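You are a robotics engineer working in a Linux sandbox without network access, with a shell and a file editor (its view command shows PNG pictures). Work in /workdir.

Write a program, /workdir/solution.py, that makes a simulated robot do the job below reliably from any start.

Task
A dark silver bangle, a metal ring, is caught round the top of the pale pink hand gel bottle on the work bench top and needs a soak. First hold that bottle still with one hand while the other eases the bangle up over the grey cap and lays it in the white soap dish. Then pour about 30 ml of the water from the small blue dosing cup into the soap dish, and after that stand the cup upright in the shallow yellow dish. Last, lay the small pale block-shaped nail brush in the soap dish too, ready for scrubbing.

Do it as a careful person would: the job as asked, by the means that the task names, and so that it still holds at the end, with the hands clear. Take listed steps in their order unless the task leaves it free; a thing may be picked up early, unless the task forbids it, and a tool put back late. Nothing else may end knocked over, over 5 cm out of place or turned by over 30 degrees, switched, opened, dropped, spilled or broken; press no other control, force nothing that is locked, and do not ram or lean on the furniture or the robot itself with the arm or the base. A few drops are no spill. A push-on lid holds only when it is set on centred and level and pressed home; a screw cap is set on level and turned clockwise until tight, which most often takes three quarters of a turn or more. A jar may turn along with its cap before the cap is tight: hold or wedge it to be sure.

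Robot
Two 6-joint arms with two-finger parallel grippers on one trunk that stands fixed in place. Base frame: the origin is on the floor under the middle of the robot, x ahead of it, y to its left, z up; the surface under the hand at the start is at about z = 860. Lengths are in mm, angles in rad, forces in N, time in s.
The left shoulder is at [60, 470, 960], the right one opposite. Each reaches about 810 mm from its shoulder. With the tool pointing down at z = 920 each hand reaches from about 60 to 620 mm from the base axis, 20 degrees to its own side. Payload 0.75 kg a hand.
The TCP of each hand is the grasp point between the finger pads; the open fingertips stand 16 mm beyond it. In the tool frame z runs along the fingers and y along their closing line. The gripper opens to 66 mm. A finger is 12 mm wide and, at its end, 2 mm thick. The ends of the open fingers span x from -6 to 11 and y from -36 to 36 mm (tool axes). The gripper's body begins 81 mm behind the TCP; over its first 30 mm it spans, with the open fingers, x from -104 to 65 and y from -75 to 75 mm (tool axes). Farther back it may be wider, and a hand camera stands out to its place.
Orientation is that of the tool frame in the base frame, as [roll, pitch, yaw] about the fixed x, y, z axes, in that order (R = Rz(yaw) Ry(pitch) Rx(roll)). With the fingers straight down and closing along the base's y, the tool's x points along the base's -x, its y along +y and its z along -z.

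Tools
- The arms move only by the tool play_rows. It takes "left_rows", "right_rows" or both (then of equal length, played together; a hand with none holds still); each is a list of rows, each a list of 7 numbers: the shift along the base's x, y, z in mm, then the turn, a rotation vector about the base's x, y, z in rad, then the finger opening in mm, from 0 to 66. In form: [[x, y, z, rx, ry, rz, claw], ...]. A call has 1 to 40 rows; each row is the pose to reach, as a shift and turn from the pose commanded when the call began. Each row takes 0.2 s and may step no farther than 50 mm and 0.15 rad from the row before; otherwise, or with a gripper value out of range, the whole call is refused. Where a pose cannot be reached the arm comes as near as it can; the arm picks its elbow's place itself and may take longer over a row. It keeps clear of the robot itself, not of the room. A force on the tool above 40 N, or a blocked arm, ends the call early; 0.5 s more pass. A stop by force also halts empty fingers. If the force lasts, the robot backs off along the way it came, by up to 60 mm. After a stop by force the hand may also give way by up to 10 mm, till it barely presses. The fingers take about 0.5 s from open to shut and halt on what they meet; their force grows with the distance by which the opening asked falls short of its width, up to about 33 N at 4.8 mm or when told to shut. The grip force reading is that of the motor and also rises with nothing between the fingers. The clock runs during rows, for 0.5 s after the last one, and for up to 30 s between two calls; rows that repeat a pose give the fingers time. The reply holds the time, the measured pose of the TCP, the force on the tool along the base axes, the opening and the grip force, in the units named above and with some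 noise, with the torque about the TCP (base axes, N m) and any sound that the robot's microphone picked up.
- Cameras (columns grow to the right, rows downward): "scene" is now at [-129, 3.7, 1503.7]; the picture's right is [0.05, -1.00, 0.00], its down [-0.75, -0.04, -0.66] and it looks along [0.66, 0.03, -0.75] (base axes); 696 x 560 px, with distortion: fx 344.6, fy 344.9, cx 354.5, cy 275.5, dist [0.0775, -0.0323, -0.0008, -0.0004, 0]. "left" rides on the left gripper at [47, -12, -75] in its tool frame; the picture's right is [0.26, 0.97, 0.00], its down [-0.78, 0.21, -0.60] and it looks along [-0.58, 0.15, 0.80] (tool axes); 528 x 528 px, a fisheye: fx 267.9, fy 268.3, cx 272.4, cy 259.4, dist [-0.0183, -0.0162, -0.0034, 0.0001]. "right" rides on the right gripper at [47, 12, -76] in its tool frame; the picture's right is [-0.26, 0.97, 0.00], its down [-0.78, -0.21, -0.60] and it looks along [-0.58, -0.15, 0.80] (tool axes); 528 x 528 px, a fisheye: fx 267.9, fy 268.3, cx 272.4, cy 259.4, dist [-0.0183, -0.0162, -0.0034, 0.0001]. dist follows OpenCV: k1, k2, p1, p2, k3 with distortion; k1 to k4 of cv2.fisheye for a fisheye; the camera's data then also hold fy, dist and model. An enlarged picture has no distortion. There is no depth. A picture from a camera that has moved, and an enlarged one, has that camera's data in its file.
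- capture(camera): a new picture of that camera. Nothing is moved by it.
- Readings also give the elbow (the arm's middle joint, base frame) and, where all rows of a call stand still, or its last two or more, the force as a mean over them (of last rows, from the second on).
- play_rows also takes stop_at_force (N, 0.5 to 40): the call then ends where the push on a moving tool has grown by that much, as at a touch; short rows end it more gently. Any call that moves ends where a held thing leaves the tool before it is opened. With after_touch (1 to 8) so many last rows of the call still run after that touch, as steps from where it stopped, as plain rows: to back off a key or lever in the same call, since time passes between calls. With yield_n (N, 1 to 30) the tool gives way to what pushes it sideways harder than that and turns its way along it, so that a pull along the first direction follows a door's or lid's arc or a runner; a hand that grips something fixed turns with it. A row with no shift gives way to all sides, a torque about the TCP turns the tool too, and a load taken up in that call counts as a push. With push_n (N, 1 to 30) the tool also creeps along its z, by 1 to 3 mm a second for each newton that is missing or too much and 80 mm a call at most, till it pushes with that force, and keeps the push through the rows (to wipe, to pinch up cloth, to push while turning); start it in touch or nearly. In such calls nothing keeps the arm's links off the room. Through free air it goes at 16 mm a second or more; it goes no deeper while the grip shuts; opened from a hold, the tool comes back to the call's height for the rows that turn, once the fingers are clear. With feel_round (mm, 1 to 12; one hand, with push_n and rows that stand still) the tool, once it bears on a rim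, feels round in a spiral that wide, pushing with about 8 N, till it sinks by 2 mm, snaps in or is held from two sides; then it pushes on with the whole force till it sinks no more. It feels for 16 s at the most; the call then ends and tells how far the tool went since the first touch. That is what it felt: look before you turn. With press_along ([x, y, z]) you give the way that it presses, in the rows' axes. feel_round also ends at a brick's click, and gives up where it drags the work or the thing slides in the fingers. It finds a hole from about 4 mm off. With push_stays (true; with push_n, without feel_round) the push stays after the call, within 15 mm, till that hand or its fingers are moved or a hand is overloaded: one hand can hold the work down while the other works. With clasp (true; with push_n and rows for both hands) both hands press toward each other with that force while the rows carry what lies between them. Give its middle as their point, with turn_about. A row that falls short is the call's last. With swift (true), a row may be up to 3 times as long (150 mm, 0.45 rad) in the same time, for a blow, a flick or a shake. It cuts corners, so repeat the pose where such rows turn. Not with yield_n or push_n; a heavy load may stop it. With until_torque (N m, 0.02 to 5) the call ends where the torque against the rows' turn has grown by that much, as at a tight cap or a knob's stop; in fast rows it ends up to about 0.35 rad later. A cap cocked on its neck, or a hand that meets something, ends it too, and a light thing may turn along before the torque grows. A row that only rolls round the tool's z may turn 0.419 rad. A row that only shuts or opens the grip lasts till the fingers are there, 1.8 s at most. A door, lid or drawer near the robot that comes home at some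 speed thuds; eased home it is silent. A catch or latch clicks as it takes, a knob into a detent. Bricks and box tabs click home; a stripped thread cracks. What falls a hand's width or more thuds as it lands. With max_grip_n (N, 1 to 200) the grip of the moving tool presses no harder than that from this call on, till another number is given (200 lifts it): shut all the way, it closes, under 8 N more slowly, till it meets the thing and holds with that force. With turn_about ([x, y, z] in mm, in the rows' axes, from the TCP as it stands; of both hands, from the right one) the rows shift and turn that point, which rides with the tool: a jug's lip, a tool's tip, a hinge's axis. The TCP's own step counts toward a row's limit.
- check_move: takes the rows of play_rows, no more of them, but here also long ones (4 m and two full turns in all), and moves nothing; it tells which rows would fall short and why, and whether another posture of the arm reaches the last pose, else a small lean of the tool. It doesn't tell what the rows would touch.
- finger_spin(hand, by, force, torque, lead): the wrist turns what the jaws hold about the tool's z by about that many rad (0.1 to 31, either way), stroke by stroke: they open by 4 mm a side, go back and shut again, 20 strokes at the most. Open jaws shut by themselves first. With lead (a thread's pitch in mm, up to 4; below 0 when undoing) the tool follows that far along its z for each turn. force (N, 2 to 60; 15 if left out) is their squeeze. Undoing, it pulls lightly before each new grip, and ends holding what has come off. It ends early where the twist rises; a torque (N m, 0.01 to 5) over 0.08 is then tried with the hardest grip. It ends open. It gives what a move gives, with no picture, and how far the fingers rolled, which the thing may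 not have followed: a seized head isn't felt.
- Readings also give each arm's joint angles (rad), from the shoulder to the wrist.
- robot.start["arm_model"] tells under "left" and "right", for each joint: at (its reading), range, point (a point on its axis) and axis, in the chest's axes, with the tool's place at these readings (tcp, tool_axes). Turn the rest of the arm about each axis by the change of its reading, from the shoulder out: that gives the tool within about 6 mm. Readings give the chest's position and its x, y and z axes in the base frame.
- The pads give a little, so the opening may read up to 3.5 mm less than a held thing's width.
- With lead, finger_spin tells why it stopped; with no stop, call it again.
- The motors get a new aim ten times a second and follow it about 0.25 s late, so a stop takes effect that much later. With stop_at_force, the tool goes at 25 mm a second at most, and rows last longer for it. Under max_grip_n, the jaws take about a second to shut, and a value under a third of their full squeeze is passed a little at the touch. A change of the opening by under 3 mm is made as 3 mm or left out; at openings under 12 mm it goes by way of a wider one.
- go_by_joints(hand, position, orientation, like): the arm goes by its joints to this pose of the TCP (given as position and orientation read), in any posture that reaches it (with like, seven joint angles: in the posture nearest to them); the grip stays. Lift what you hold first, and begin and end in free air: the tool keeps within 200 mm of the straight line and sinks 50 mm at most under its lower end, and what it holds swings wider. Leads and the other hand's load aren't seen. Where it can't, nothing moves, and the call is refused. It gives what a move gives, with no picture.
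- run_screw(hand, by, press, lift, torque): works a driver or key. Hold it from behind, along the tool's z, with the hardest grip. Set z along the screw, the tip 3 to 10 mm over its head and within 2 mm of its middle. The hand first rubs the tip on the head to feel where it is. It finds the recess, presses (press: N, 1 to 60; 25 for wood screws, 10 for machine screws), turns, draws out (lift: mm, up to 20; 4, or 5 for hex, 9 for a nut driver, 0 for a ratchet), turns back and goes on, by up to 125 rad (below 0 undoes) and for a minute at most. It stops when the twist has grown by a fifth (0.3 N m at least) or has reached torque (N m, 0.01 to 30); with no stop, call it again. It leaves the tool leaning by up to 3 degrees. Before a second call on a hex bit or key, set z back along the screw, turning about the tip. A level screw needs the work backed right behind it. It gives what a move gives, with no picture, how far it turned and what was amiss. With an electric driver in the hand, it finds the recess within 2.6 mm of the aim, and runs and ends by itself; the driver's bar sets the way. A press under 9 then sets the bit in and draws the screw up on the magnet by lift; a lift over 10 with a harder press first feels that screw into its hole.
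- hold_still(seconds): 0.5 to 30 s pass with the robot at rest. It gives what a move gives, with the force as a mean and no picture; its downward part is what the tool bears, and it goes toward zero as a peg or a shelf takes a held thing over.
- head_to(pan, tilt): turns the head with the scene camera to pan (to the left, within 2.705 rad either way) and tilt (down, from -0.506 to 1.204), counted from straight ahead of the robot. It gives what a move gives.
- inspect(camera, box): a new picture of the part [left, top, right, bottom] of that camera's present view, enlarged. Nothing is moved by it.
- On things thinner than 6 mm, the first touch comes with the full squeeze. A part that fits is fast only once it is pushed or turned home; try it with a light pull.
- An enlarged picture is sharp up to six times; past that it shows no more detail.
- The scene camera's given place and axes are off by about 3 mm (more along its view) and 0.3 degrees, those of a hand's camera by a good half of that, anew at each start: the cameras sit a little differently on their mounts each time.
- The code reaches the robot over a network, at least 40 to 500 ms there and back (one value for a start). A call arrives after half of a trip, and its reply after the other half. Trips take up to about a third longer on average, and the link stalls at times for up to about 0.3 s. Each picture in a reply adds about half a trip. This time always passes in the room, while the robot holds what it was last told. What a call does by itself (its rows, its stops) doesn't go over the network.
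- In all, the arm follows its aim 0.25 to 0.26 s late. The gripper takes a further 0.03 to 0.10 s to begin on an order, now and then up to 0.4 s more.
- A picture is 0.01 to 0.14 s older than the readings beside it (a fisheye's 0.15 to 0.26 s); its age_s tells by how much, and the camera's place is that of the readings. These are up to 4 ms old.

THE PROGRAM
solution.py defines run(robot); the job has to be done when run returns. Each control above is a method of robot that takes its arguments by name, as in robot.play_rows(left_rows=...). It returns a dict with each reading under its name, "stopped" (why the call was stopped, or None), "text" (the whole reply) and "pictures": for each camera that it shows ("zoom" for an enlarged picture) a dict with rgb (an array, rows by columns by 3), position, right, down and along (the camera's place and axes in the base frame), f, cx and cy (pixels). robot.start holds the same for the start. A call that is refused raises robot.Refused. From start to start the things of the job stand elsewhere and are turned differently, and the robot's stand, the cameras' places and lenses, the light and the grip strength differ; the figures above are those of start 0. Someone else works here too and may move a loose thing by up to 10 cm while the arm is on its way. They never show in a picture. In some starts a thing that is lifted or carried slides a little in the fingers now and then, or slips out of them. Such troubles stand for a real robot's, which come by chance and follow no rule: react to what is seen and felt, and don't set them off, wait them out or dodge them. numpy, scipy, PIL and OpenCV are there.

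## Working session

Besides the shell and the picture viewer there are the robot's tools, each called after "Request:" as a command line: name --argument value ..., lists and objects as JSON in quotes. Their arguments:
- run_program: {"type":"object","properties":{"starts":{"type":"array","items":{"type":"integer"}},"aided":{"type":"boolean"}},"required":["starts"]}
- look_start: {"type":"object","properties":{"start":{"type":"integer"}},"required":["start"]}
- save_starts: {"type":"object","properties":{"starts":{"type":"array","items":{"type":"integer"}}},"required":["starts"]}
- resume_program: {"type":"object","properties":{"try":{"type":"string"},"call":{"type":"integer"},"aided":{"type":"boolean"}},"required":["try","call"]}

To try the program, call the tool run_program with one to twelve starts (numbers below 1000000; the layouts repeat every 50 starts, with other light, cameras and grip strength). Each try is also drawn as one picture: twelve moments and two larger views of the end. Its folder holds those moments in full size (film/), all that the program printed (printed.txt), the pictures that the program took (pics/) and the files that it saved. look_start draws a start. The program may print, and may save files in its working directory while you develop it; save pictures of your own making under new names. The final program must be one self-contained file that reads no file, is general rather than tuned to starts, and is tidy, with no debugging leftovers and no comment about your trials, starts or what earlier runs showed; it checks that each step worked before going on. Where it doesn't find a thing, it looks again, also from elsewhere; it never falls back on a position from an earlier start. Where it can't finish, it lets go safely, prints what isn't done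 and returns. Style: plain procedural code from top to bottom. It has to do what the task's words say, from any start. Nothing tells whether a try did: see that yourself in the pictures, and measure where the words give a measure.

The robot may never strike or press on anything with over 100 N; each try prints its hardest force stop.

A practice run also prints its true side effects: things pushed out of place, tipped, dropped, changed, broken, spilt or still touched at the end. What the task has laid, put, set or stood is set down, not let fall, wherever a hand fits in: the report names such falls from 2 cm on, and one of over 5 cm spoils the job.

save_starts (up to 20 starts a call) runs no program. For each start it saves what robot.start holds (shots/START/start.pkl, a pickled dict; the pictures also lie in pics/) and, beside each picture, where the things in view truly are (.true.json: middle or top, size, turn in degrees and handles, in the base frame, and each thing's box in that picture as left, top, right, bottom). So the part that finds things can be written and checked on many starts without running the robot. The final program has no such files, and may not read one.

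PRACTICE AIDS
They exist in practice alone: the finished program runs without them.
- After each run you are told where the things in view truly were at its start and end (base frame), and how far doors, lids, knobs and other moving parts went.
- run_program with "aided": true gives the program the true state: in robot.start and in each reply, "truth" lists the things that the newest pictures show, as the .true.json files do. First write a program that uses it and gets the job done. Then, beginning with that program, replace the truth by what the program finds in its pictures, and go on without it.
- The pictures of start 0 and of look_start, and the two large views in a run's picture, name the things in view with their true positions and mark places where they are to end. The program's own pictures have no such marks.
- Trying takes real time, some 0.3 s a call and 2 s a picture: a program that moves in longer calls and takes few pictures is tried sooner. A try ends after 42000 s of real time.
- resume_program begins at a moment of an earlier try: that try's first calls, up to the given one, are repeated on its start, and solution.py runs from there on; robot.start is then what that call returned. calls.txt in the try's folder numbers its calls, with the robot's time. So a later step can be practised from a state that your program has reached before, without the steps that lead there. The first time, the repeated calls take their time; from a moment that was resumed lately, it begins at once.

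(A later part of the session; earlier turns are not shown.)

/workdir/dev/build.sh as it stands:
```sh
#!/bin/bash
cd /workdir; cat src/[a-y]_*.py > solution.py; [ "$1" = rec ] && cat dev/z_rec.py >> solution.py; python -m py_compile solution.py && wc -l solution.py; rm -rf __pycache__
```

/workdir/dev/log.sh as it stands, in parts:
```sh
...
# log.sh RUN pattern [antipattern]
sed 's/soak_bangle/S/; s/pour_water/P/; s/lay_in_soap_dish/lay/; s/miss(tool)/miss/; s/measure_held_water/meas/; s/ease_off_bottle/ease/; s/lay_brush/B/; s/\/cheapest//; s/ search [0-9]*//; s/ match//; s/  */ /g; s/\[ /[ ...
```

```bash
cd /workdir; for r in 016_start259 017_start257 018_start260 019_start266; do echo == $r; grep "brush match\|HOLD\|CLAW\|take_brush . to\|settle\|lay_in_soap_dish . to\|TEXT\|STOP\|THINGS" runs/$r/log.txt | cut -c1-170 | sed 's/lay_brush\///; s/survey\/find\/seen_from_head\///'; done
```

```text
== 016_start259
 64.0 #9 FIT 5 placed brush match 0.38 d [ 0.7  0.3 -0. ] rot [0.  0.  4.7] search 27
 64.0 #9 FIT 6 placed brush match 0.38 d [0.7 0.3 0. ] rot [  0.    0.  -25.3] search 27
 64.0 #9 FIT 7 placed brush match 0.38 d [-22.5  11.4  -0. ] rot [-0.  -0.  34.4] search 27
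 64.0 #9 FIT 8 placed brush match 0.21 d [ -0.6 -13.8  -0. ] rot [0.  0.  1.4] search 27
 64.0 #9 FIT 9 placed brush match 0.26 d [  5.6 -20.    0. ] rot [  0.    0.  -25.2] search 27
 64.0 #9 FIT 10 placed brush match 0.26 d [  5.6 -20.   -0. ] rot [-0.   0.   4.8] search 27
 64.0 #10 FIT 11 placed brush match 0.35 d [-1.  -2.4  0. ] rot [-0.   0.  13.2] search 27
 64.0 #10 FIT 12 placed brush match 0.36 d [-1.  -2.4  0. ] rot [ -0.    0.  -16.7] search 27
 64.0 #10 FIT 13 placed brush match 0.37 d [-1.  -2.4 -0. ] rot [-0.   0.  43.1] search 27
 64.0 #10 FIT 14 placed brush match 0.36 d [-1.1 -2.4  0. ] rot [  0.    0.  -47.1] search 27
 64.0 #10 FIT 15 placed brush match 0.36 d [-12.4  15.   -0. ] rot [  0.    0.  -27.3] search 27
 64.0 #10 FIT 16 placed brush match 0.36 d [-12.3  15.   -0. ] rot [0.  0.  2.5] search 27
 64.0 #11 FIT 17 placed brush match 0.38 d [ 5.3 -0.4  0. ] rot [-0.  -0.   4.6] search 27
 64.0 #11 FIT 18 placed brush match 0.38 d [ 5.3 -0.5 -0. ] rot [ -0.   -0.  -25.4] search 27
 64.0 #11 FIT 19 placed brush match 0.38 d [ 5.3 -0.5 -0. ] rot [-0.  -0.  34.6] search 27
 64.0 #11 FIT 20 placed brush match 0.23 d [ 4.3 16.2 -0. ] rot [-0.   0.  17.7] search 27
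 64.0 #11 FIT 21 placed brush match 0.21 d [-0.2 16.7  0. ] rot [  0.  -0. -27.] search 27
 64.0 #11 FIT 22 placed brush match 0.21 d [-0.2 16.7 -0. ] rot [-0.  -0.   2.9] search 27
 64.0 #12 FIT 23 placed brush match 0.87 d [-1.6 -1.8 -0. ] rot [0.  0.  3.8] search 27
 64.0 #12 THINGS {'bottle': [435, -197, 0], 'soap dish': [418, -59, 0], 'bangle': [435, -197, 96], 'cup': [423, 179, 0], 'yellow dish': [314, 123, 0], 'brush': [290, -78,
102.5 #14 FIT 24 take_brush/look brush match 0.87 d [  0.3   9.1 -10.9] rot [ 0.3  1.5 -2.4] search 45
107.2 #15 move take_brush r to [287.4 -75.6  53.7] miss(tool) [ 0.4  5.6 -1.1] 0.4deg w 41.8 F [1.8 1.7 5.8]
107.2 #16 FIT 25 take_brush/look brush match 0.84 d [ 0.4 -3.2  6.5] rot [ 0.7 -0.4 -1.1] search 22
109.9 #17 move take_brush r to [287.4 -75.6  18.7] miss(tool) [-1.4  0.9 -1.4] 0.8deg w 41.9 F [ 2.   5.9 12. ]
112.5 #18 CLAW take_brush/take/grip r 0.0 15 -> 23.4 grip 12.0
114.3 #19 move take_brush r to [287.4 -75.6  53.7] miss(tool) [-1.  -3.6  3.1] 0.3deg w 23.0 F [-0.2  0.1 -8.8]
114.3 #20 HOLD 26 take_brush brush matches 0.40>0.96 d [ 1.8  2.4 -4.8] rot [1.6 0.8 1. ] w 23.0
120.1 #23 HOLD 27 lay_in_soap_dish/look brush matches 0.95>0.95 kept w 23.0
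124.2 #24 move lay_in_soap_dish r to [412.5 -55.6  73.8] miss(tool) [-0.8  4.5  1.4] 0.4deg w 23.0 F [-14.4 -16.9  -2.5]
124.2 #25 HOLD 29 lay_in_soap_dish/look brush matches 0.85>0.87 kept w 23.0
128.4 #26 move lay_in_soap_dish r to [412.5 -55.6  35.8] miss(tool) [-1.6  1.3  1. ] 0.7deg w 23.0 F [2.8 3.5 5.7]
129.7 #27 CLAW lay_in_soap_dish/release r 27.5 None -> 27.2 grip 0.1
130.9 #28 CLAW lay_in_soap_dish/release r 32.0 None -> 32.0 grip 0.1
140.8 #34 THINGS {'bottle': [435, -197, 0], 'soap dish': [418, -59, 0], 'bangle': [435, -197, 96], 'cup': [423, 179, 0], 'yellow dish': [314, 123, 0], 'brush': [418, -59,
== 017_start257
 93.0 #9 FIT 5 placed brush match 0.36 d [-0.9 -2.3 -0. ] rot [0.  0.  9.7] search 27
 93.0 #9 FIT 6 placed brush match 0.36 d [-1.  -2.3 -0. ] rot [  0.    0.  -20.4] search 27
 93.0 #9 FIT 7 placed brush match 0.36 d [-1.  -2.3  0. ] rot [ 0.   0.  39.5] search 27
 93.0 #9 FIT 8 placed brush match 0.20 d [ -0.2 -12.8   0. ] rot [0.  0.  2.9] search 27
 93.0 #9 FIT 9 placed brush match 0.28 d [  6.4 -18.9   0. ] rot [  0.   -0.  -21.7] search 27
 93.0 #9 FIT 10 placed brush match 0.28 d [  6.4 -18.9  -0. ] rot [-0.  -0.   8.3] search 27
 93.0 #10 FIT 11 placed brush match 0.35 d [ 4.6 -1.2  0. ] rot [0.  0.  8.4] search 27
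 93.0 #10 FIT 12 placed brush match 0.35 d [ 4.8 -1.2 -0. ] rot [  0.    0.  -21.5] search 27
 93.0 #10 FIT 13 placed brush match 0.34 d [ 4.6 -1.2  0. ] rot [-0.  -0.  38.3] search 27
 93.0 #10 FIT 14 placed brush match 0.23 d [4.8 6.7 0. ] rot [-0.  -0.  -7.5] search 27
 93.0 #10 FIT 15 placed brush match 0.21 d [-1.9 15.6 -0. ] rot [  0.   -0.  -24.2] search 27
 93.0 #10 FIT 16 placed brush match 0.19 d [ 9.3 10.7 -0. ] rot [-0.  -0.   7.3] search 27
 93.0 #11 FIT 17 placed brush match 0.35 d [-7.4 -0.2  0. ] rot [0.  0.  3.1] search 27
 93.0 #11 FIT 18 placed brush match 0.35 d [-7.4 -0.2  0. ] rot [  0.    0.  -26.8] search 27
 93.0 #11 FIT 19 placed brush match 0.35 d [-6.3  3.5  0. ] rot [ 0.   0.  30.8] search 27
 93.0 #11 FIT 20 placed brush match 0.23 d [ -1.6 -15.2   0. ] rot [-0.   0.  21.3] search 27
 93.0 #11 FIT 21 placed brush match 0.25 d [-2.7  8.6  0. ] rot [-0.  -0.  40.5] search 27
 93.0 #11 FIT 22 placed brush match 0.25 d [ 9.6 11.8  0. ] rot [-0.  -0.   3.4] search 27
 93.0 #12 FIT 23 placed brush match 0.90 d [-1.   1.8 -0. ] rot [-0.   0.  -7.3] search 27
 93.0 #12 THINGS {'bottle': [443, -151, 0], 'soap dish': [442, 91, 0], 'bangle': [443, -151, 96], 'cup': [433, 259, 0], 'yellow dish': [311, 193, 0], 'brush': [349, 84, 1
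128.7 #14 FIT 24 take_brush/look brush match 0.94 d [ 10.7  11.6 -10.9] rot [ 1.4  2.2 -2.8] search 45
133.2 #15 move take_brush l to [344.4  88.8  54.4] miss(tool) [ 5.1  1.1 -2.2] 0.3deg w 41.4 F [ 1.4 -3.8  6.1]
133.2 #16 FIT 25 take_brush/look brush match 0.86 d [-7.7 -7.2  5. ] rot [ 5.4  0.9 -2.1] search 22
135.4 #17 move take_brush/settle l to [344.4  88.8  54.4] miss(tool) [ 0.6  1.5 -0.4] 0.1deg w 41.4 F [-9.  13.6 -2. ]
137.2 #18 move take_brush l to [349.3  83.5  20.2] miss(tool) [ 0.7  0.3 -0.3] 0.4deg w 41.4 F [1.6 0.3 7.7]
139.5 #19 CLAW take_brush/take/grip l 0.0 15 -> 23.3 grip 12.7
141.3 #20 move take_brush l to [344.4  88.8  54.4] miss(tool) [-1.9 -4.5  1.4] 0.2deg w 23.3 F [-0.1  1.5 -9.7]
141.3 #21 HOLD 26 take_brush brush matches 0.34>0.80 d [ 2.3  4.5 -3.6] rot [-1.5  0.7 -0.1] w 23.3
146.3 #24 HOLD 27 lay_in_soap_dish/look brush matches 0.83>0.83 kept w 23.3
150.2 #25 move lay_in_soap_dish l to [443.5  90.4  75.3] miss(tool) [ 7.8 -0.5 -0.7] 0.3deg w 23.3 F [ 3.3 -2.6  6.5]
150.2 #26 HOLD 29 lay_in_soap_dish/look brush matches 0.94>0.96 kept w 23.3
153.7 #27 move lay_in_soap_dish l to [443.5  90.4  37.3] miss(tool) [-1.3  0.1  0.1] 0.3deg w 23.3 F [ 3.2 -2.7  6.2]
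154.7 #28 CLAW lay_in_soap_dish/release l 27.8 None -> 28.1 grip 0.0
155.5 #29 CLAW lay_in_soap_dish/release l 32.3 None -> 32.2 grip 0.0
162.7 #35 THINGS {'bottle': [443, -151, 0], 'soap dish': [442, 91, 0], 'bangle': [443, -151, 96], 'cup': [433, 259, 0], 'yellow dish': [311, 193, 0], 'brush': [442, 91, 1
== 018_start260
 63.1 #9 FIT 5 placed brush match 0.37 d [-0.3  0.7  0. ] rot [-0.  -0.   0.7] search 27
 63.1 #9 FIT 6 placed brush match 0.37 d [-0.3  0.7  0. ] rot [ -0.   -0.  -29.3] search 27
 63.1 #9 FIT 7 placed brush match 0.37 d [-0.2  0.7  0. ] rot [-0.  -0.  30.7] search 27
 63.1 #9 FIT 8 placed brush match 0.20 d [  2.1 -16.3   0. ] rot [0.  0.  9.6] search 27
 63.1 #9 FIT 9 placed brush match 0.23 d [-12.9 -13.4  -0. ] rot [  0.   -0.  -25.3] search 27
 63.1 #9 FIT 10 placed brush match 0.25 d [15.6  9.   0. ] rot [-0.  -0.   4.4] search 27
 63.1 #10 FIT 11 placed brush match 0.38 d [-2.1 -3.3 -0. ] rot [-0.  -0.  -2.5] search 27
 63.1 #10 FIT 12 placed brush match 0.36 d [-2.1 -3.3 -0. ] rot [  0.    0.  -32.5] search 27
 63.1 #10 FIT 13 placed brush match 0.38 d [-2.2 -3.3  0. ] rot [-0.  -0.  27.4] search 27
 63.1 #10 FIT 14 placed brush match 0.25 d [14.1 10.1  0. ] rot [-0.   0.  27.4] search 27
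 63.1 #10 FIT 15 placed brush match 0.24 d [12.  10.9 -0. ] rot [  0.    0.  -23.7] search 27
 63.1 #10 FIT 16 placed brush match 0.25 d [13.5 10.4 -0. ] rot [-0.  -0.   0.1] search 27
 63.1 #11 FIT 17 placed brush match 0.37 d [ 2.5 -5.3  0. ] rot [-0.   0.  12.6] search 27
 63.1 #11 FIT 18 placed brush match 0.38 d [ 2.6 -5.4 -0. ] rot [ -0.   -0.  -17.3] search 27
 63.1 #11 FIT 19 placed brush match 0.28 d [ 3.8 -2.7  0. ] rot [-0. -0. 31.] search 27
 63.1 #11 FIT 20 placed brush match 0.21 d [2.8 7.1 0. ] rot [0.  0.  1.9] search 27
 63.1 #11 FIT 21 placed brush match 0.25 d [-10.9 -16.   -0. ] rot [ 0.  0. -5.] search 27
 63.1 #11 FIT 22 placed brush match 0.21 d [-4.2 14.3 -0. ] rot [-0. -0. 10.] search 27
 63.1 #12 FIT 23 placed brush match 0.79 d [-2.2 -0.4 -0. ] rot [ 0.  -0.   2.7] search 27
 63.1 #12 THINGS {'bottle': [491, -98, 0], 'soap dish': [462, 65, 0], 'bangle': [491, -98, 96], 'cup': [510, 312, 0], 'yellow dish': [346, 240, 0], 'brush': [328, 124, 13
 98.2 #14 FIT 24 take_brush/look brush match 0.96 d [-4.5  0.8 -6.5] rot [-0.1 -0.2 -0.1] search 45
103.3 #15 move take_brush l to [330.5 126.1  53.7] miss(tool) [-0.3  3.8  0.2] 0.2deg w 42.1 F [ 0.8 -2.6  6. ]
103.3 #16 FIT 25 take_brush/look brush match 0.83 d [ 2.2 -0.   5.7] rot [-2.   2.7  0.1] search 21
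105.7 #17 move take_brush/settle l to [330.5 126.1  53.7] miss(tool) [-0.6 -1.6  0.8] 0.3deg w 42.1 F [-10.2  12.7  -2.3]
107.5 #18 move take_brush l to [330.5 126.1  18.7] miss(tool) [-0.   1.6 -0.5] 0.1deg w 42.1 F [ 0.9 -2.1  6.7]
109.3 #19 CLAW take_brush/take/grip l 0.0 15 -> 23.2 grip 12.9
111.4 #20 move take_brush l to [330.5 126.1  53.7] miss(tool) [-0.  -1.5  0.5] 0.3deg w 23.2 F [ 0.  -1.1 -9.3]
111.4 #21 HOLD 26 take_brush brush matches 0.66>0.90 d [ 2.   0.6 -3.6] rot [-1.7  1.  -0. ] w 23.2
117.6 #24 HOLD 27 lay_in_soap_dish/look brush matches 0.90>0.92 kept w 23.2
122.5 #25 move lay_in_soap_dish l to [467.3  67.8  74.4] miss(tool) [-1.4  2.5  2.1] 0.4deg w 23.2 F [-11.3  10.6   0.1]
122.5 #26 HOLD 29 lay_in_soap_dish/look brush matches 0.94>0.96 kept w 23.2
126.8 #27 move lay_in_soap_dish l to [467.3  67.8  36.4] miss(tool) [-1.4  1.8 -0.8] 0.2deg w 23.2 F [ 2.9 -2.4  7.2]
128.5 #28 CLAW lay_in_soap_dish/release l 27.7 None -> 27.1 grip 0.1
130.1 #29 CLAW lay_in_soap_dish/release l 32.2 None -> 32.2 grip 0.0
138.0 #36 THINGS {'bottle': [491, -98, 0], 'soap dish': [463, 68, 0], 'bangle': [491, -98, 96], 'cup': [510, 312, 0], 'yellow dish': [346, 240, 0], 'brush': [463, 68, 16]
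== 019_start266
126.6 #9 FIT 5 placed brush match 0.35 d [-0.3 -2.6  0. ] rot [-0.  -0.  10.8] search 27
126.6 #9 FIT 6 placed brush match 0.35 d [-0.3 -2.6 -0. ] rot [  0.    0.  -19.2] search 27
126.6 #9 FIT 7 placed brush match 0.34 d [1.1 0.9 0. ] rot [-0.  -0.  37.5] search 27
126.6 #9 FIT 8 placed brush match 0.18 d [  0.3 -12.2  -0. ] rot [0.  0.  0.7] search 27
126.6 #9 FIT 9 placed brush match 0.27 d [  8.4 -19.6   0. ] rot [  0.   -0.  -15.5] search 27
126.6 #9 FIT 10 placed brush match 0.25 d [  6.8 -19.1   0. ] rot [ 0.  -0.   7.3] search 27
126.6 #10 FIT 11 placed brush match 0.33 d [ 1.  -4.8  0. ] rot [0.  0.  8.7] search 27
126.6 #10 FIT 12 placed brush match 0.34 d [ 1.  -4.8 -0. ] rot [ -0.   -0.  -21.3] search 27
126.6 #10 FIT 13 placed brush match 0.32 d [ 2.4 -1.3 -0. ] rot [-0.  -0.  40.4] search 27
126.6 #10 FIT 14 placed brush match 0.21 d [ 1.7  8.7 -0. ] rot [ 0.  -0.   1.5] search 27
126.6 #10 FIT 15 placed brush match 0.18 d [ 7.2 10.5 -0. ] rot [ -0.   0. -21.] search 27
126.6 #10 FIT 16 placed brush match 0.22 d [10.  21.8 -0. ] rot [ 0. -0. 13.] search 27
126.6 #11 FIT 17 placed brush match 0.35 d [-2.5  1.2  0. ] rot [-0. -0. -8.] search 27
126.6 #11 FIT 18 placed brush match 0.36 d [-2.5  1.2  0. ] rot [ -0.   -0.  -37.9] search 27
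126.6 #11 FIT 19 placed brush match 0.36 d [-2.5  1.3  0. ] rot [ 0. -0. 22.] search 27
126.6 #11 FIT 20 placed brush match 0.25 d [13.2  9.7  0. ] rot [-0.  -0.  23.2] search 27
126.6 #11 FIT 21 placed brush match 0.25 d [11.2 11.  -0. ] rot [  0.    0.  -27.3] search 27
126.6 #11 FIT 22 placed brush match 0.25 d [12.7 10.   0. ] rot [-0.  -0.  -4.4] search 27
126.6 #12 FIT 23 placed brush match 0.82 d [-1.9 -0.1 -0. ] rot [-0.   0.   0.9] search 27
126.6 #12 THINGS {'bottle': [484, -148, 0], 'soap dish': [484, 22, 0], 'bangle': [484, -148, 96], 'cup': [482, 168, 0], 'yellow dish': [347, 118, 0], 'brush': [406, 40, 1
169.2 #14 FIT 24 take_brush/look brush match 0.91 d [ 20.2  -5.6 -20.7] rot [ 5.4  0.8 -1.3] search 45
174.0 #15 move take_brush l to [393.2  63.4  49.1] miss(tool) [ 4.3 -1.4 -3.5] 0.3deg w 65.9 F [ 1.7 -2.9  6.4]
174.0 #16 FIT 25 take_brush/look brush match 0.86 d [-1.3 -5.1 11.9] rot [ 0.5  0.7 -1. ] search 24
176.1 #17 move take_brush/settle l to [393.2  63.4  49.1] miss(tool) [ 1.5  0.8 -1.8] 0.1deg w 65.9 F [-9.8 11.4  0. ]
178.0 #18 move take_brush l to [403.1  45.4  20.8] miss(tool) [-1.5  0.6 -1.1] 0.3deg w 65.9 F [-10.9  12.4   4.7]
180.1 #19 CLAW take_brush/take/grip l 0.0 15 -> 49.8 grip 16.0
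182.0 #20 move take_brush l to [393.2  63.4  49.1] miss(tool) [ 4.  -1.3  1.5] 0.7deg w 49.8 F [  7.4 -10.8  -6.2]
182.0 #21 HOLD 26 take_brush brush matches 0.49>0.91 d [ 3.3  0.2 -2.1] rot [-1.7 -9.  -2.5] w 49.8
188.7 #24 HOLD 27 lay_in_soap_dish/look brush matches 0.91>0.96 kept w 49.8
192.9 #25 move lay_in_soap_dish l to [490.1  22.3  80.9] miss(tool) [3.5 1.6 1.3] 0.6deg w 49.8 F [-11.8  13.9   0.5]
192.9 #26 HOLD 29 lay_in_soap_dish/look brush matches 0.91>0.99 kept w 49.8
197.0 #27 move lay_in_soap_dish l to [490.1  22.3  42.9] miss(tool) [ 2.5  2.2 -1.1] 0.4deg w 49.8 F [ 0.9 -3.7  4.4]
198.3 #28 move lay_in_soap_dish/settle l to [490.1  22.3  42.9] miss(tool) [-0.7 -0.3  0.6] 0.3deg w 49.8 F [-6.1  6.7  1.6]
199.7 #29 CLAW lay_in_soap_dish/release l 54.3 None -> 53.9 grip 0.0
200.8 #30 CLAW lay_in_soap_dish/release l 58.8 None -> 58.9 grip 0.1
208.4 #36 THINGS {'bottle': [484, -148, 0], 'soap dish': [487, 19, 0], 'bangle': [484, -148, 96], 'cup': [482, 168, 0], 'yellow dish': [347, 118, 0], 'brush': [487, 19, 1
```

```bash
cd /workdir; dev/build.sh; awk 'length>100 {print FILENAME": "FNR": "length": "$0}' src/*.py; python -m pyflakes solution.py 2>&1 | head; python - <<'E'
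import ast,re,collections
s=open('/workdir/solution.py').read(); t=ast.parse(s)
names=[n.name for n in t.body if isinstance(n,(ast.FunctionDef,ast.ClassDef))]+[x.id for n in t.body if isinstance(n,ast.Assign) for g in n.targets for x in ast.walk(g) if isinstance(x,ast.Name)]
for n in names:
    c=len(re.findall(r'\b%s\b'%n,s))
    if c<2: print('unused',n)
print([n for n,c in collections.Counter(names).items() if c>1])
for f in t.body:
    if isinstance(f,ast.FunctionDef):
        st={x.id for x in ast.walk(f) if isinstance(x,ast.Name) and isinstance(x.ctx,ast.Store)}|{a.arg for a in f.args.args}; ld={x.id for x in ast.walk(f) if isinstance(x,ast.Name) and isinstance(x.ctx,ast.Load)}
        if st-ld-{'_'}: print(f.name,'unused local',st-ld-{'_'})
        sh=st&set(names)
        if sh: print(f.name,'shadows',sh)
E
for f in src/*.py; do echo $f; head -c 30 $f | od -c | head -1; tail -c 12 $f | od -c | head -1; done
```

```text
1508 solution.py
src/d_plan.py: 8: 101:                                                    int(np.hypot(*np.subtract(end, start)) / 4) + 2)])
src/d_plan.py: 29: 104:               block((-106, -24, -144), (-26, 24, -98), 20), block((-40, -26, -230), (26, 26, -104), 30)]
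src/e_look.py: 58: 101:     fine = max((tried_round(start, (0, 4) if search else (0,), 3)[0] for start in starts), key=merit)
src/f_task.py: 426: 108:             goal = pose_of([x, y, BENCH + 2 - (load_points(arm.load, arm.hold) @ turn.T)[:, 2].min()], turn)
python3.13: No module named pyflakes
[]
candidates unused local {'score'}
hull_outline shadows {'run'}
edges_near shadows {'reach'}
align shadows {'reach'}
strain shadows {'reach'}
check_load shadows {'unmoved'}
src/a_geom.py
0000000   "   "   "   T   a   k   e       a       b   a   n   g   l   e
0000000       o   u   t   e   r   )   ]   )  \n  \n  \n
src/b_see.py
0000000   #       -   -   -   -   -   -   -   -   -   -   -   -   -   -
0000000   (   s   h   a   r   e   s   )   )  \n  \n  \n
src/c_arm.py
0000000   #       -   -   -   -   -   -   -   -   -   -   -   -   -   -
0000000   e       e   l   s   e       {   }   )   )  \n
src/d_plan.py
0000000   #       -   -   -   -   -   -   -   -   -   -   -   -   -   -
0000000   m   .   w   i   d   t   h   )   [   0   ]  \n
src/e_look.py
0000000  \n  \n   #       -   -   -   -   -   -   -   -   -   -   -   -
0000000   .   1       e   l   s   e       0   .   0  \n
src/f_task.py
0000000  \n  \n   #       -   -   -   -   -   -   -   -   -   -   -   -
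0000000   l       p   o   u   r   e   d   .   "   )  \n
```

```bash
cd /workdir; ls; wc -l src/*; cat dev/build.sh
```

```text
dev
pics
runs
shots
solution.py
src
start0
view
  147 src/a_geom.py
  294 src/b_see.py
  136 src/c_arm.py
  167 src/d_plan.py
  316 src/e_look.py
  448 src/f_task.py
 1508 total
#!/bin/bash
cd /workdir; cat src/[a-y]_*.py > solution.py; [ "$1" = rec ] && cat dev/z_rec.py >> solution.py; python -m py_compile solution.py && wc -l solution.py; rm -rf __pycache__
```

```bash
cd /workdir; cat src/a_*.py src/b_*.py
```

```text
"""Take a bangle off a bottle, lay it in a soap dish, pour water on it and add a nail brush.

Lengths are in mm and angles in rad. A pose is a 4 x 4 matrix in the base frame; the pose of a
thing is that of the middle of its foot, the bangle's that of its centre.
"""
import itertools
from types import SimpleNamespace

import cv2
import numpy as np
from scipy.spatial import cKDTree
from scipy.spatial.transform import Rotation

BENCH = 860.0
BENCH_AREA = (150, 660, -460, 520)
UP = np.array([0.0, 0.0, 1.0])

BOTTLE_RADIUS, BOTTLE_HEIGHT, CAP_RADIUS = 29.1, 136.0, 15.3
RING_RADIUS, RING_TUBE, RING_SEAT = 29.6, 4.5, 95.5
CUP_HEIGHT, CUP_FLOOR, CUP_WALL = 54.8, 2.8, 2.0
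CUP_FOOT_RADIUS, CUP_RIM_RADIUS = 21.4, 25.7
SOAP_AXES, SOAP_WALL, SOAP_HEIGHT, SOAP_FLOOR = (57.5, 45.0), 3.5, 46.5, 5.0
YELLOW_HEIGHT, YELLOW_FLOOR = 20.0, 3.0
BRUSH_SIZE, BRUSH_HEIGHT = (50.0, 24.0), 13.0
HEIGHTS = {"bottle": BOTTLE_HEIGHT, "cup": CUP_HEIGHT, "soap dish": SOAP_HEIGHT,
           "yellow dish": YELLOW_HEIGHT, "brush": BRUSH_HEIGHT}
IN_DISH = {"bangle": 12.0, "brush": 16.0}
DOSE = 30.0
TIP = np.array([3.7, 0.0, 15.7])
OPEN = 66.0


class Setback(Exception):
    """Something is not as expected; the step may be tried again after a new look."""


# ---------------------------------------------------------------- geometry

def unit(v):
    v = np.asarray(v, float)
    return v / (np.linalg.norm(v, axis=-1, keepdims=True) + 1e-12)


def turned(vector):
    return cv2.Rodrigues(np.array(vector, float))[0]


def turn_of(matrix):
    return Rotation.from_matrix(matrix[:3, :3]).as_rotvec()


def pose_of(place, turn=np.eye(3)):
    pose = np.eye(4)
    pose[:3, :3], pose[:3, 3] = turn, place
    return pose


def shifted(pose, shift):
    return pose_of(pose[:3, 3] + shift, pose[:3, :3])


def backed(pose, distance):
    return shifted(pose, -distance * pose[:3, 2])


def turned_about(pivot, vector):
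    turn = turned(vector)
    return pose_of(pivot - turn @ pivot, turn)


def inverse(pose):
    return np.linalg.inv(pose)


def carried(pose, points):
    return np.asarray(points, float) @ pose[:3, :3].T + pose[:3, 3]


def heading(angle):
    return np.array([np.cos(angle), np.sin(angle), 0.0])


def bearing(vector):
    return np.arctan2(vector[1], vector[0])


def tilt_of(pose):
    return np.arccos(np.clip(pose[2, 2], -1, 1))


def angle_between(a, b):
    return np.arccos(np.clip(unit(a) @ unit(b), -1, 1))


def gap(a, b):
    return np.linalg.norm(a[:3, 3] - b[:3, 3])


def between(a, b, share):
    turn = turned(share * turn_of(b[:3, :3] @ a[:3, :3].T))
    return pose_of(a[:3, 3] + share * (b[:3, 3] - a[:3, 3]), turn @ a[:3, :3])


def step_between(a, b):
    """The shift and the turn, about the base axes, that lead from one pose to another."""
    return np.r_[b[:3, 3] - a[:3, 3], turn_of(b[:3, :3] @ a[:3, :3].T)]


def stepped(pose, step):
    return pose_of(pose[:3, 3] + step[:3], turned(step[3:]) @ pose[:3, :3])


def tool_turn(azimuth, lean, roll=0.0):
    """Fingers leaning from straight down toward an azimuth; at roll 0 the camera is beneath."""
    return turned(azimuth * UP) @ turned([0, np.pi - lean, 0]) @ turned(roll * UP)


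def oval(a, b, z, count=48):
    angle = np.linspace(0, 2 * np.pi, count, endpoint=False)
    return np.stack([a * np.cos(angle), b * np.sin(angle), np.full(count, float(z))], 1)


def circle(radius, z, count=48):
    return oval(radius, radius, z, count)


def rounded_box(length, width, corner, z):
    points = circle(corner, z, 32) @ turned(np.pi / 32 * UP)
    return points + np.sign(points) * [length / 2 - corner, width / 2 - corner, 0]


def centre_of(name, pose):
    return carried(pose, HEIGHTS.get(name, 0) / 2 * UP)


def cup_radius(z):
    return CUP_FOOT_RADIUS + (CUP_RIM_RADIUS - CUP_FOOT_RADIUS) * z / CUP_HEIGHT


def finger_corners(side, width, back):
    """The corners of a finger's cross-section that far behind its tip, in the tool frame."""
    taper = min(back, 58)
    inner, outer = width / 2 + 0.099 * taper, width / 2 + 2.1 + 0.435 * taper
    return np.array([[x, side * y, TIP[2] - back]
                     for x in (-1.2 - 0.358 * taper, 8.7 + 0.2 * taper) for y in (inner, outer)])


# ---------------------------------------------------------------- pictures

def view_of(picture):
    """A picture with its camera's pose and, for each pixel, how well it has each colour."""
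    view = dict(picture)
    axes = Rotation.from_matrix(np.stack([picture[k] for k in ("right", "down", "along")], 1))
    view["pose"] = pose_of(picture["position"], axes.as_matrix())
    view["smooth"] = cv2.GaussianBlur(picture["rgb"].astype(np.float32), (0, 0), 0.8)
    red, green, blue = cv2.split(np.log(view["smooth"] + 6))
    warm, gold = red - green, green - blue
    wood = (abs(warm - 0.2) < 0.17) & (abs(gold - 0.39) < 0.17) & (green > 4.3)
    if wood.mean() > 0.05:
        warm = warm + np.clip(0.2 - np.median(warm[wood]), -0.1, 0.1)
        gold = gold + np.clip(0.38 - np.median(gold[wood]), -0.1, 0.1)
    light = green - (np.median(green[wood]) if wood.mean() > 0.05 else 5.2)
    lit = ramp(light, -1.0, -0.7)
    pale = ramp(gold, 0.28, 0.16) * ramp(warm + gold, -0.27, -0.15) * lit
    neutral = pale * ramp(warm, 0.17, 0.1)
    view["bare"] = np.float32(np.hypot(warm - 0.2, gold - 0.38) < 0.17)
    wooden = view["bare"] * ramp(light, -0.6, -0.4)
    view["colour"] = {
        "blue": ramp(warm + gold, -0.08, -0.28) * ramp(light, -1.6, -1.2),
        "yellow": ramp(gold, 0.52, 0.7) * ramp(warm, 0.32, 0.22) * lit,
        "pale": pale,
        "pink": ramp(gold, 0.17, 0.08) * ramp(warm, 0.07, 0.15) * lit,
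        "grey": neutral,
        "white": neutral * ramp(light, -0.35, -0.1),
        "dark": ramp(light, -0.45, -0.85),
        "wooden": wooden,
        "raised": wooden * ramp(green - cv2.GaussianBlur(green, (0, 0), 2), -0.025, 0.025),
    }
    view["blueness"] = blue - red
    view["black"] = (light < -0.85) & (warm + gold > -0.2)
    view["hidden"] = np.zeros(wood.shape, np.uint8)
    return view


def ramp(values, zero, one):
    return np.clip((values - zero) / (one - zero), 0, 1).astype(np.float32)


def project(view, points):
    x, y, z = ((np.atleast_2d(points) - view["pose"][:3, 3]) @ view["pose"][:3, :3]).T
    k = view.get("dist")
    if view.get("model") == "fisheye":
        radius = np.hypot(x, y) + 1e-9
        angle = np.minimum(np.arctan2(radius, z), 1.45)
        scale = angle * np.polyval([k[3], k[2], k[1], k[0], 1], angle ** 2) / radius
        x, y = x * scale, y * scale
    else:
        x, y = x / np.maximum(z, 1), y / np.maximum(z, 1)
        if k is not None:
            r2 = np.minimum(x * x + y * y, 2.5)
            scale = np.polyval([k[4], k[1], k[0], 1], r2)
            x, y = (x * scale + 2 * k[2] * x * y + k[3] * (r2 + 2 * x * x),
                    y * scale + 2 * k[3] * x * y + k[2] * (r2 + 2 * y * y))
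    return np.stack([view["f"] * x + view["cx"], view.get("fy", view["f"]) * y + view["cy"]], 1)


def sampled(image, pixels, outside=0):
    pixels = np.clip(pixels, -9999, 9999).astype(np.float32)
    return cv2.remap(image, pixels[..., 0], pixels[..., 1], cv2.INTER_LINEAR,
                     borderValue=(outside,) * 3)


def hide(view, points):
    """Leave out the part of a view that a convex solid covers."""
    pixels = np.clip(project(view, points), -9999, 9999).astype(np.int32)
    cv2.fillConvexPoly(view["hidden"], cv2.convexHull(pixels), 1)


# ---------------------------------------------------------------- finding things by colour

def patch(points, hole=None):
    """A flat convex patch, with or without a hole, as height and polygons."""
    return points[0, 2], [points[:, :2]] + ([] if hole is None else [hole[:, :2]])


PATCHES = {
    "bottle": [("grey", 0.3, patch(circle(12, BOTTLE_HEIGHT))),
               ("grey", -0.2, patch(circle(29, BOTTLE_HEIGHT), circle(22, 0))),
               ("pale", 0.4, patch(circle(24, 40))),
               ("pale", -0.3, patch(circle(56, 30), circle(46, 0))),
               ("pink", 0.4, patch(circle(27, 25))),
               ("pink", 0.3, patch(circle(20, 70)))],
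    "cup": [("blue", 0.6, patch(circle(25, CUP_HEIGHT), circle(17, 0))),
            ("blue", 0.5, patch(circle(19, 20))),
            ("blue", -1.0, patch(circle(56, 30), circle(44, 0)))],
    "soap dish": [("white", 1.0, patch(oval(55, 43, SOAP_HEIGHT), oval(36, 26, 0))),
                  ("white", -1.0, patch(oval(70, 58, SOAP_HEIGHT), oval(60, 48, 0)))],
    "yellow dish": [("yellow", 1.0, patch(rounded_box(118, 88, 26, YELLOW_HEIGHT),
                                          rounded_box(90, 60, 15, 0))),
                    ("yellow", -1.0, patch(rounded_box(144, 114, 36, YELLOW_HEIGHT),
                                           rounded_box(124, 94, 28, 0)))],
    "brush": [("white", 1.0, patch(rounded_box(42, 16, 1, BRUSH_HEIGHT))),
              ("pale", -1.5, patch(rounded_box(66, 40, 8, BRUSH_HEIGHT),
                                   rounded_box(52, 26, 3, 0)))],
    "back of brush": [("raised", 1.0, patch(rounded_box(42, 16, 1, BRUSH_HEIGHT))),
                      ("raised", -1.0, patch(rounded_box(60, 34, 6, 5), rounded_box(50, 24, 3, 0))),
                      ("wooden", 1.0, patch(rounded_box(60, 34, 6, 5), rounded_box(50, 24, 3, 0)))],
    "bangle": [("dark", 1.3, patch(circle(33, 0), circle(27, 0))),
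               ("dark", -0.6, patch(circle(22, 0), circle(14, 0))),
               ("dark", -0.9, patch(circle(46, 0), circle(39, 0)))],
}
OBLONG = ("soap dish", "yellow dish", "brush", "back of brush")
SURE = {"bottle": 0.42, "bangle": 0.42, "cup": 0.47, "soap dish": 0.45, "yellow dish": 0.42,
        "brush": 0.6}


def candidates(view, name, area, level=BENCH, cell=2.0):
    """The places in an area that look most like the thing, as (likeness, pose), best first."""
    margin = 76
    xs = np.arange(area[0] - margin, area[1] + margin, cell)
    ys = np.arange(area[2] - margin, area[3] + margin, cell)
    grid = np.stack([*np.meshgrid(xs, ys), np.full((len(ys), len(xs)), level)], -1)
    layers = [sampled(view["colour"][colour] * (view["hidden"] == 0),
                      project(view, grid.reshape(-1, 3) + z * UP).reshape(len(ys), len(xs), 2))
              for colour, _, (z, _) in PATCHES[name]]
    yaws = np.radians(np.arange(0, 180, 10) if name in OBLONG else [0])
    half = int(margin / cell)
    scores = np.zeros((len(yaws), len(ys), len(xs)), np.float32)
    for score, yaw in zip(scores, yaws):
        for layer, (_, weight, (_, polygons)) in zip(layers, PATCHES[name]):
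            kernel = np.zeros((2 * half + 1, 2 * half + 1), np.float32)
            corners = [(p @ turned(yaw * UP)[:2, :2].T / cell + half) * 16 for p in polygons]
            cv2.fillPoly(kernel, [c.astype(np.int32) for c in corners], 1.0, shift=4)
            score += weight * cv2.filter2D(layer, -1, kernel / kernel.sum())
    best = np.pad(scores.max(0)[half:-half, half:-half], half, constant_values=-1)
    found = []
    for _ in range(3):
        row, column = np.unravel_index(best.argmax(), best.shape)
        yaw = yaws[scores[:, row, column].argmax()]
        found.append((float(best[row, column]), pose_of(grid[row, column], turned(yaw * UP))))
        cv2.circle(best, (int(column), int(row)), int(30 / cell), -1, -1)
    return found


# ---------------------------------------------------------------- outlines
# An outline is a list of (points, tangents, colour). The colour, where one is named, lies on
# the side to the right of the tangent as the picture shows it.

def hull_outline(points, eye, colour, count=60):
    axis = unit(points.mean(0) - eye)
    across = unit(np.cross(axis, [0.31, 0.53, 0.79]))
    flat = (points - eye) @ np.stack([across, np.cross(axis, across)], 1)
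    flat *= 1000 / np.maximum((points - eye) @ axis, 1)[:, None]
    order = cv2.convexHull(flat.astype(np.float32), returnPoints=False).ravel()
    order = np.r_[order, order[0]]
    run = np.r_[0, np.cumsum(np.linalg.norm(np.diff(flat[order], axis=0), axis=1))]
    at = (np.arange(count) + 0.5) / count * run[-1]
    edge = np.searchsorted(run, at) - 1
    start, end = points[order[edge]], points[order[edge + 1]]
    share = (at - run[edge]) / (run[edge + 1] - run[edge])
    return start + share[:, None] * (end - start), unit(end - start), colour


def line_outline(start, end, colour, count):
    share = np.linspace(0.1, 0.9, count)[:, None]
    return start + share * (end - start), np.tile(unit(end - start), (count, 1)), colour


def part(curve, keep):
    return curve[0][keep], curve[1][keep], curve[2]


def ring_outline(eye):
    centres = circle(RING_RADIUS, 0, 56)
    along = unit(np.cross(UP, centres))
    toward = eye - centres
    toward -= along * np.sum(toward * along, 1, keepdims=True)
    sine = np.minimum(RING_TUBE / np.linalg.norm(toward, axis=1, keepdims=True), 0.9)
    aside = np.cross(along, unit(toward)) * np.sqrt(1 - sine ** 2)
    curves = []
    for side in (1, -1):
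        points = centres + RING_TUBE * (unit(toward) * sine + side * aside)
        passing = np.linalg.norm(np.cross(unit(points - eye)[:, None], centres - eye), axis=2)
        curves.append(part((points, -side * along, "dark"), passing.min(1) > RING_TUBE - 0.2))
    return curves


def outline(name, eye):
    """The edges that a thing shows to an eye, in the thing's own frame."""
    if name == "bangle":
        return ring_outline(eye)
    if name == "front of bangle":
        return [part(curve, curve[0][:, :2] @ unit(eye[:2]) > -8) for curve in ring_outline(eye)]
    if name == "bottle":
        cap = np.vstack([circle(CAP_RADIUS, 120.5), circle(CAP_RADIUS, BOTTLE_HEIGHT - 0.3)])
        body = hull_outline(np.vstack([circle(27, 0.3), circle(BOTTLE_RADIUS, 2.5),
                                       circle(BOTTLE_RADIUS, 80)]), eye, None, 130)
        return [hull_outline(cap, eye, None, 50), part(body, body[0][:, 2] < 79)]
    if name == "cup":
        rim = circle(CUP_RIM_RADIUS, CUP_HEIGHT)
        solid = np.vstack([rim, circle(cup_radius(3), 3), circle(CUP_FOOT_RADIUS - 2, 0.3)])
        curves = [hull_outline(solid, eye, "blue", 90)]
        if eye[2] > CUP_HEIGHT + 10:
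            curves.append(hull_outline(circle(CUP_RIM_RADIUS - CUP_WALL, CUP_HEIGHT), eye, None))
        return curves
    if name == "soap dish":
        outer = hull_outline(oval(*SOAP_AXES, SOAP_HEIGHT), eye, "grey", 100)
        inner = hull_outline(oval(*np.subtract(SOAP_AXES, SOAP_WALL), SOAP_HEIGHT), eye, None, 80)
        outward = [np.sum(unit(np.cross(c[1], -UP))[:, :2] * unit(eye - c[0])[:, :2], 1)
                   for c in (outer, inner)]
        return [part(outer, outward[0] < 0.12), part(inner, outward[1] > 0.12)]
    if name == "yellow dish":
        solid = np.vstack([rounded_box(119.5, 89.5, 26, z) for z in (17.5, YELLOW_HEIGHT)])
        return [hull_outline(solid, eye, "yellow", 100)]
    if name == "brush" and eye[2] < 0:
        solid = np.vstack([rounded_box(49, 23, 2, z) for z in (1, 6)])
        return [hull_outline(solid, eye, None, 70)]
    if name == "brush":
        solid = np.vstack([rounded_box(44, 18, 0.3, z) for z in (10.5, BRUSH_HEIGHT)])
        return [hull_outline(solid, eye, "grey", 70)]
    curves = []
    for side in (-1, 1):
        tip, middle, root = (finger_corners(side, OPEN, back) for back in (0, 25, 45))
        for start, end, count in ((root[0], tip[0], 20), (tip[0], tip[2], 10),
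                                  (tip[3], middle[3], 14)):
            curves.append(line_outline(*(start, end)[::side], "dark", count))
    return curves


# ---------------------------------------------------------------- aligning outlines with edges

def edges_near(view, points, tangents, colour, radius):
    """For outline points: the distance in mm to the edge beside each, the change of that
    distance with a shift of the point, the edge's strength and whether the point is in sight."""
    pixels = project(view, points)
    along = unit(project(view, points + 0.1 * tangents) - pixels)
    normal = np.stack([along[:, 1], -along[:, 0]], 1)
    slope = np.stack([np.sum((project(view, points + step) - pixels) * normal, 1)
                      for step in 0.1 * np.eye(3)], 1) / 0.1
    scale = np.linalg.norm(slope, axis=1) + 1e-9
    reach = float(np.clip(radius * np.median(scale), 1.5, 60))
    offsets = np.arange(-np.ceil(reach) - 3, np.ceil(reach) + 3.1, 0.5)
    lines = pixels[:, None] + normal[:, None] * offsets[None, :, None]
    shade = sum(sampled(view["smooth"], lines + k * along[:, None]) for k in (-2, 0, 2)) / 3
    strength = np.zeros(lines.shape[:2])
    strength[:, 1:-1] = np.linalg.norm(shade[:, 2:] - shade[:, :-2], axis=2)
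    strength = strength / (strength + 6)
    if colour:
        share = sampled(view["colour"][colour], lines)
        fall = np.zeros_like(strength)
        fall[:, 5:-5] = np.clip(share[:, :-10] - share[:, 10:], 0, 1)
        strength *= cv2.blur(fall, (3, 1)) if radius > 1.2 else 0.5 + 0.5 * fall.max(1)[:, None]
    rows = np.arange(len(points))
    peak = (strength[:, 1:-1] >= strength[:, :-2]) & (strength[:, 1:-1] >= strength[:, 2:])
    nearness = np.exp(-0.5 * (offsets / reach) ** 2) * (abs(offsets) <= reach)
    merit = strength[:, 1:-1] * peak * nearness[1:-1]
    best = merit.argmax(1) + 1
    before, top, after = (strength[rows, best + k] for k in (-1, 0, 1))
    offset = offsets[best] + 0.25 * np.clip((after - before) / (2 * top - before - after + 1e-9),
                                            -1, 1)
    beside = lines[:, abs(offsets) <= 3]
    blocked = view["hidden"] if colour == "dark" else view["hidden"] | view["black"]
    in_sight = sampled(blocked, beside, 1).max(1) == 0
    weight = top * (merit.max(1) > 0) * in_sight
    return offset / scale, slope / scale[:, None], weight, in_sight, 1 / scale


def align(view, things, pivot, spread, reach):
    """The rigid motion that lays the outlines of things, given as (name, pose), on the edges
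    in a view. spread tells how far it is likely to shift along and turn about the base axes
    at the pivot. Also returns the share of the outlines in sight that is matched."""
    spread = np.maximum(spread, 1e-5)
    state, motion = np.zeros(6), np.eye(4)
    for radius in np.geomspace(reach, 0.7, 9):
        found = []
        for number, (name, pose) in enumerate(things):
            pose = motion @ pose
            eye = carried(inverse(pose), view["pose"][:3, 3])
            for points, tangents, colour in outline(name, eye):
                if len(points):
                    points, tangents = carried(pose, points), tangents @ pose[:3, :3].T
                    found.append((points, np.full(len(points), number),
                                  *edges_near(view, points, tangents, colour, radius)))
        points, owner, miss, slope, weight, in_sight, pixel = map(np.concatenate, zip(*found))
        jacobian = np.hstack([slope, np.cross(points - pivot - state[:3], slope)])
        noise = np.maximum(0.25 * radius, np.maximum(0.25, 0.5 * pixel))
        change = np.zeros(6)
        for _ in range(4):
            left = (miss - jacobian @ change) / noise
            trust = weight ** 2 / (1 + left ** 2) / noise ** 2 * (2 if radius > 1.2 else 0.5)
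            change = np.linalg.solve((jacobian.T * trust) @ jacobian + np.diag(spread ** -2.0),
                                     jacobian.T @ (trust * miss) - state / spread ** 2)
        state += change
        motion = shifted(turned_about(pivot, state[3:]), state[:3])
    left = (miss - jacobian @ change) / np.maximum(0.6, pixel)
    matched = ramp(weight, 0.15, 0.55) * np.exp(-left ** 2)
    shares = np.bincount(owner, matched) / np.maximum(np.bincount(owner, in_sight),
                                                      0.4 * np.bincount(owner))
    return motion, np.prod(shares) ** (1 / len(shares))
```

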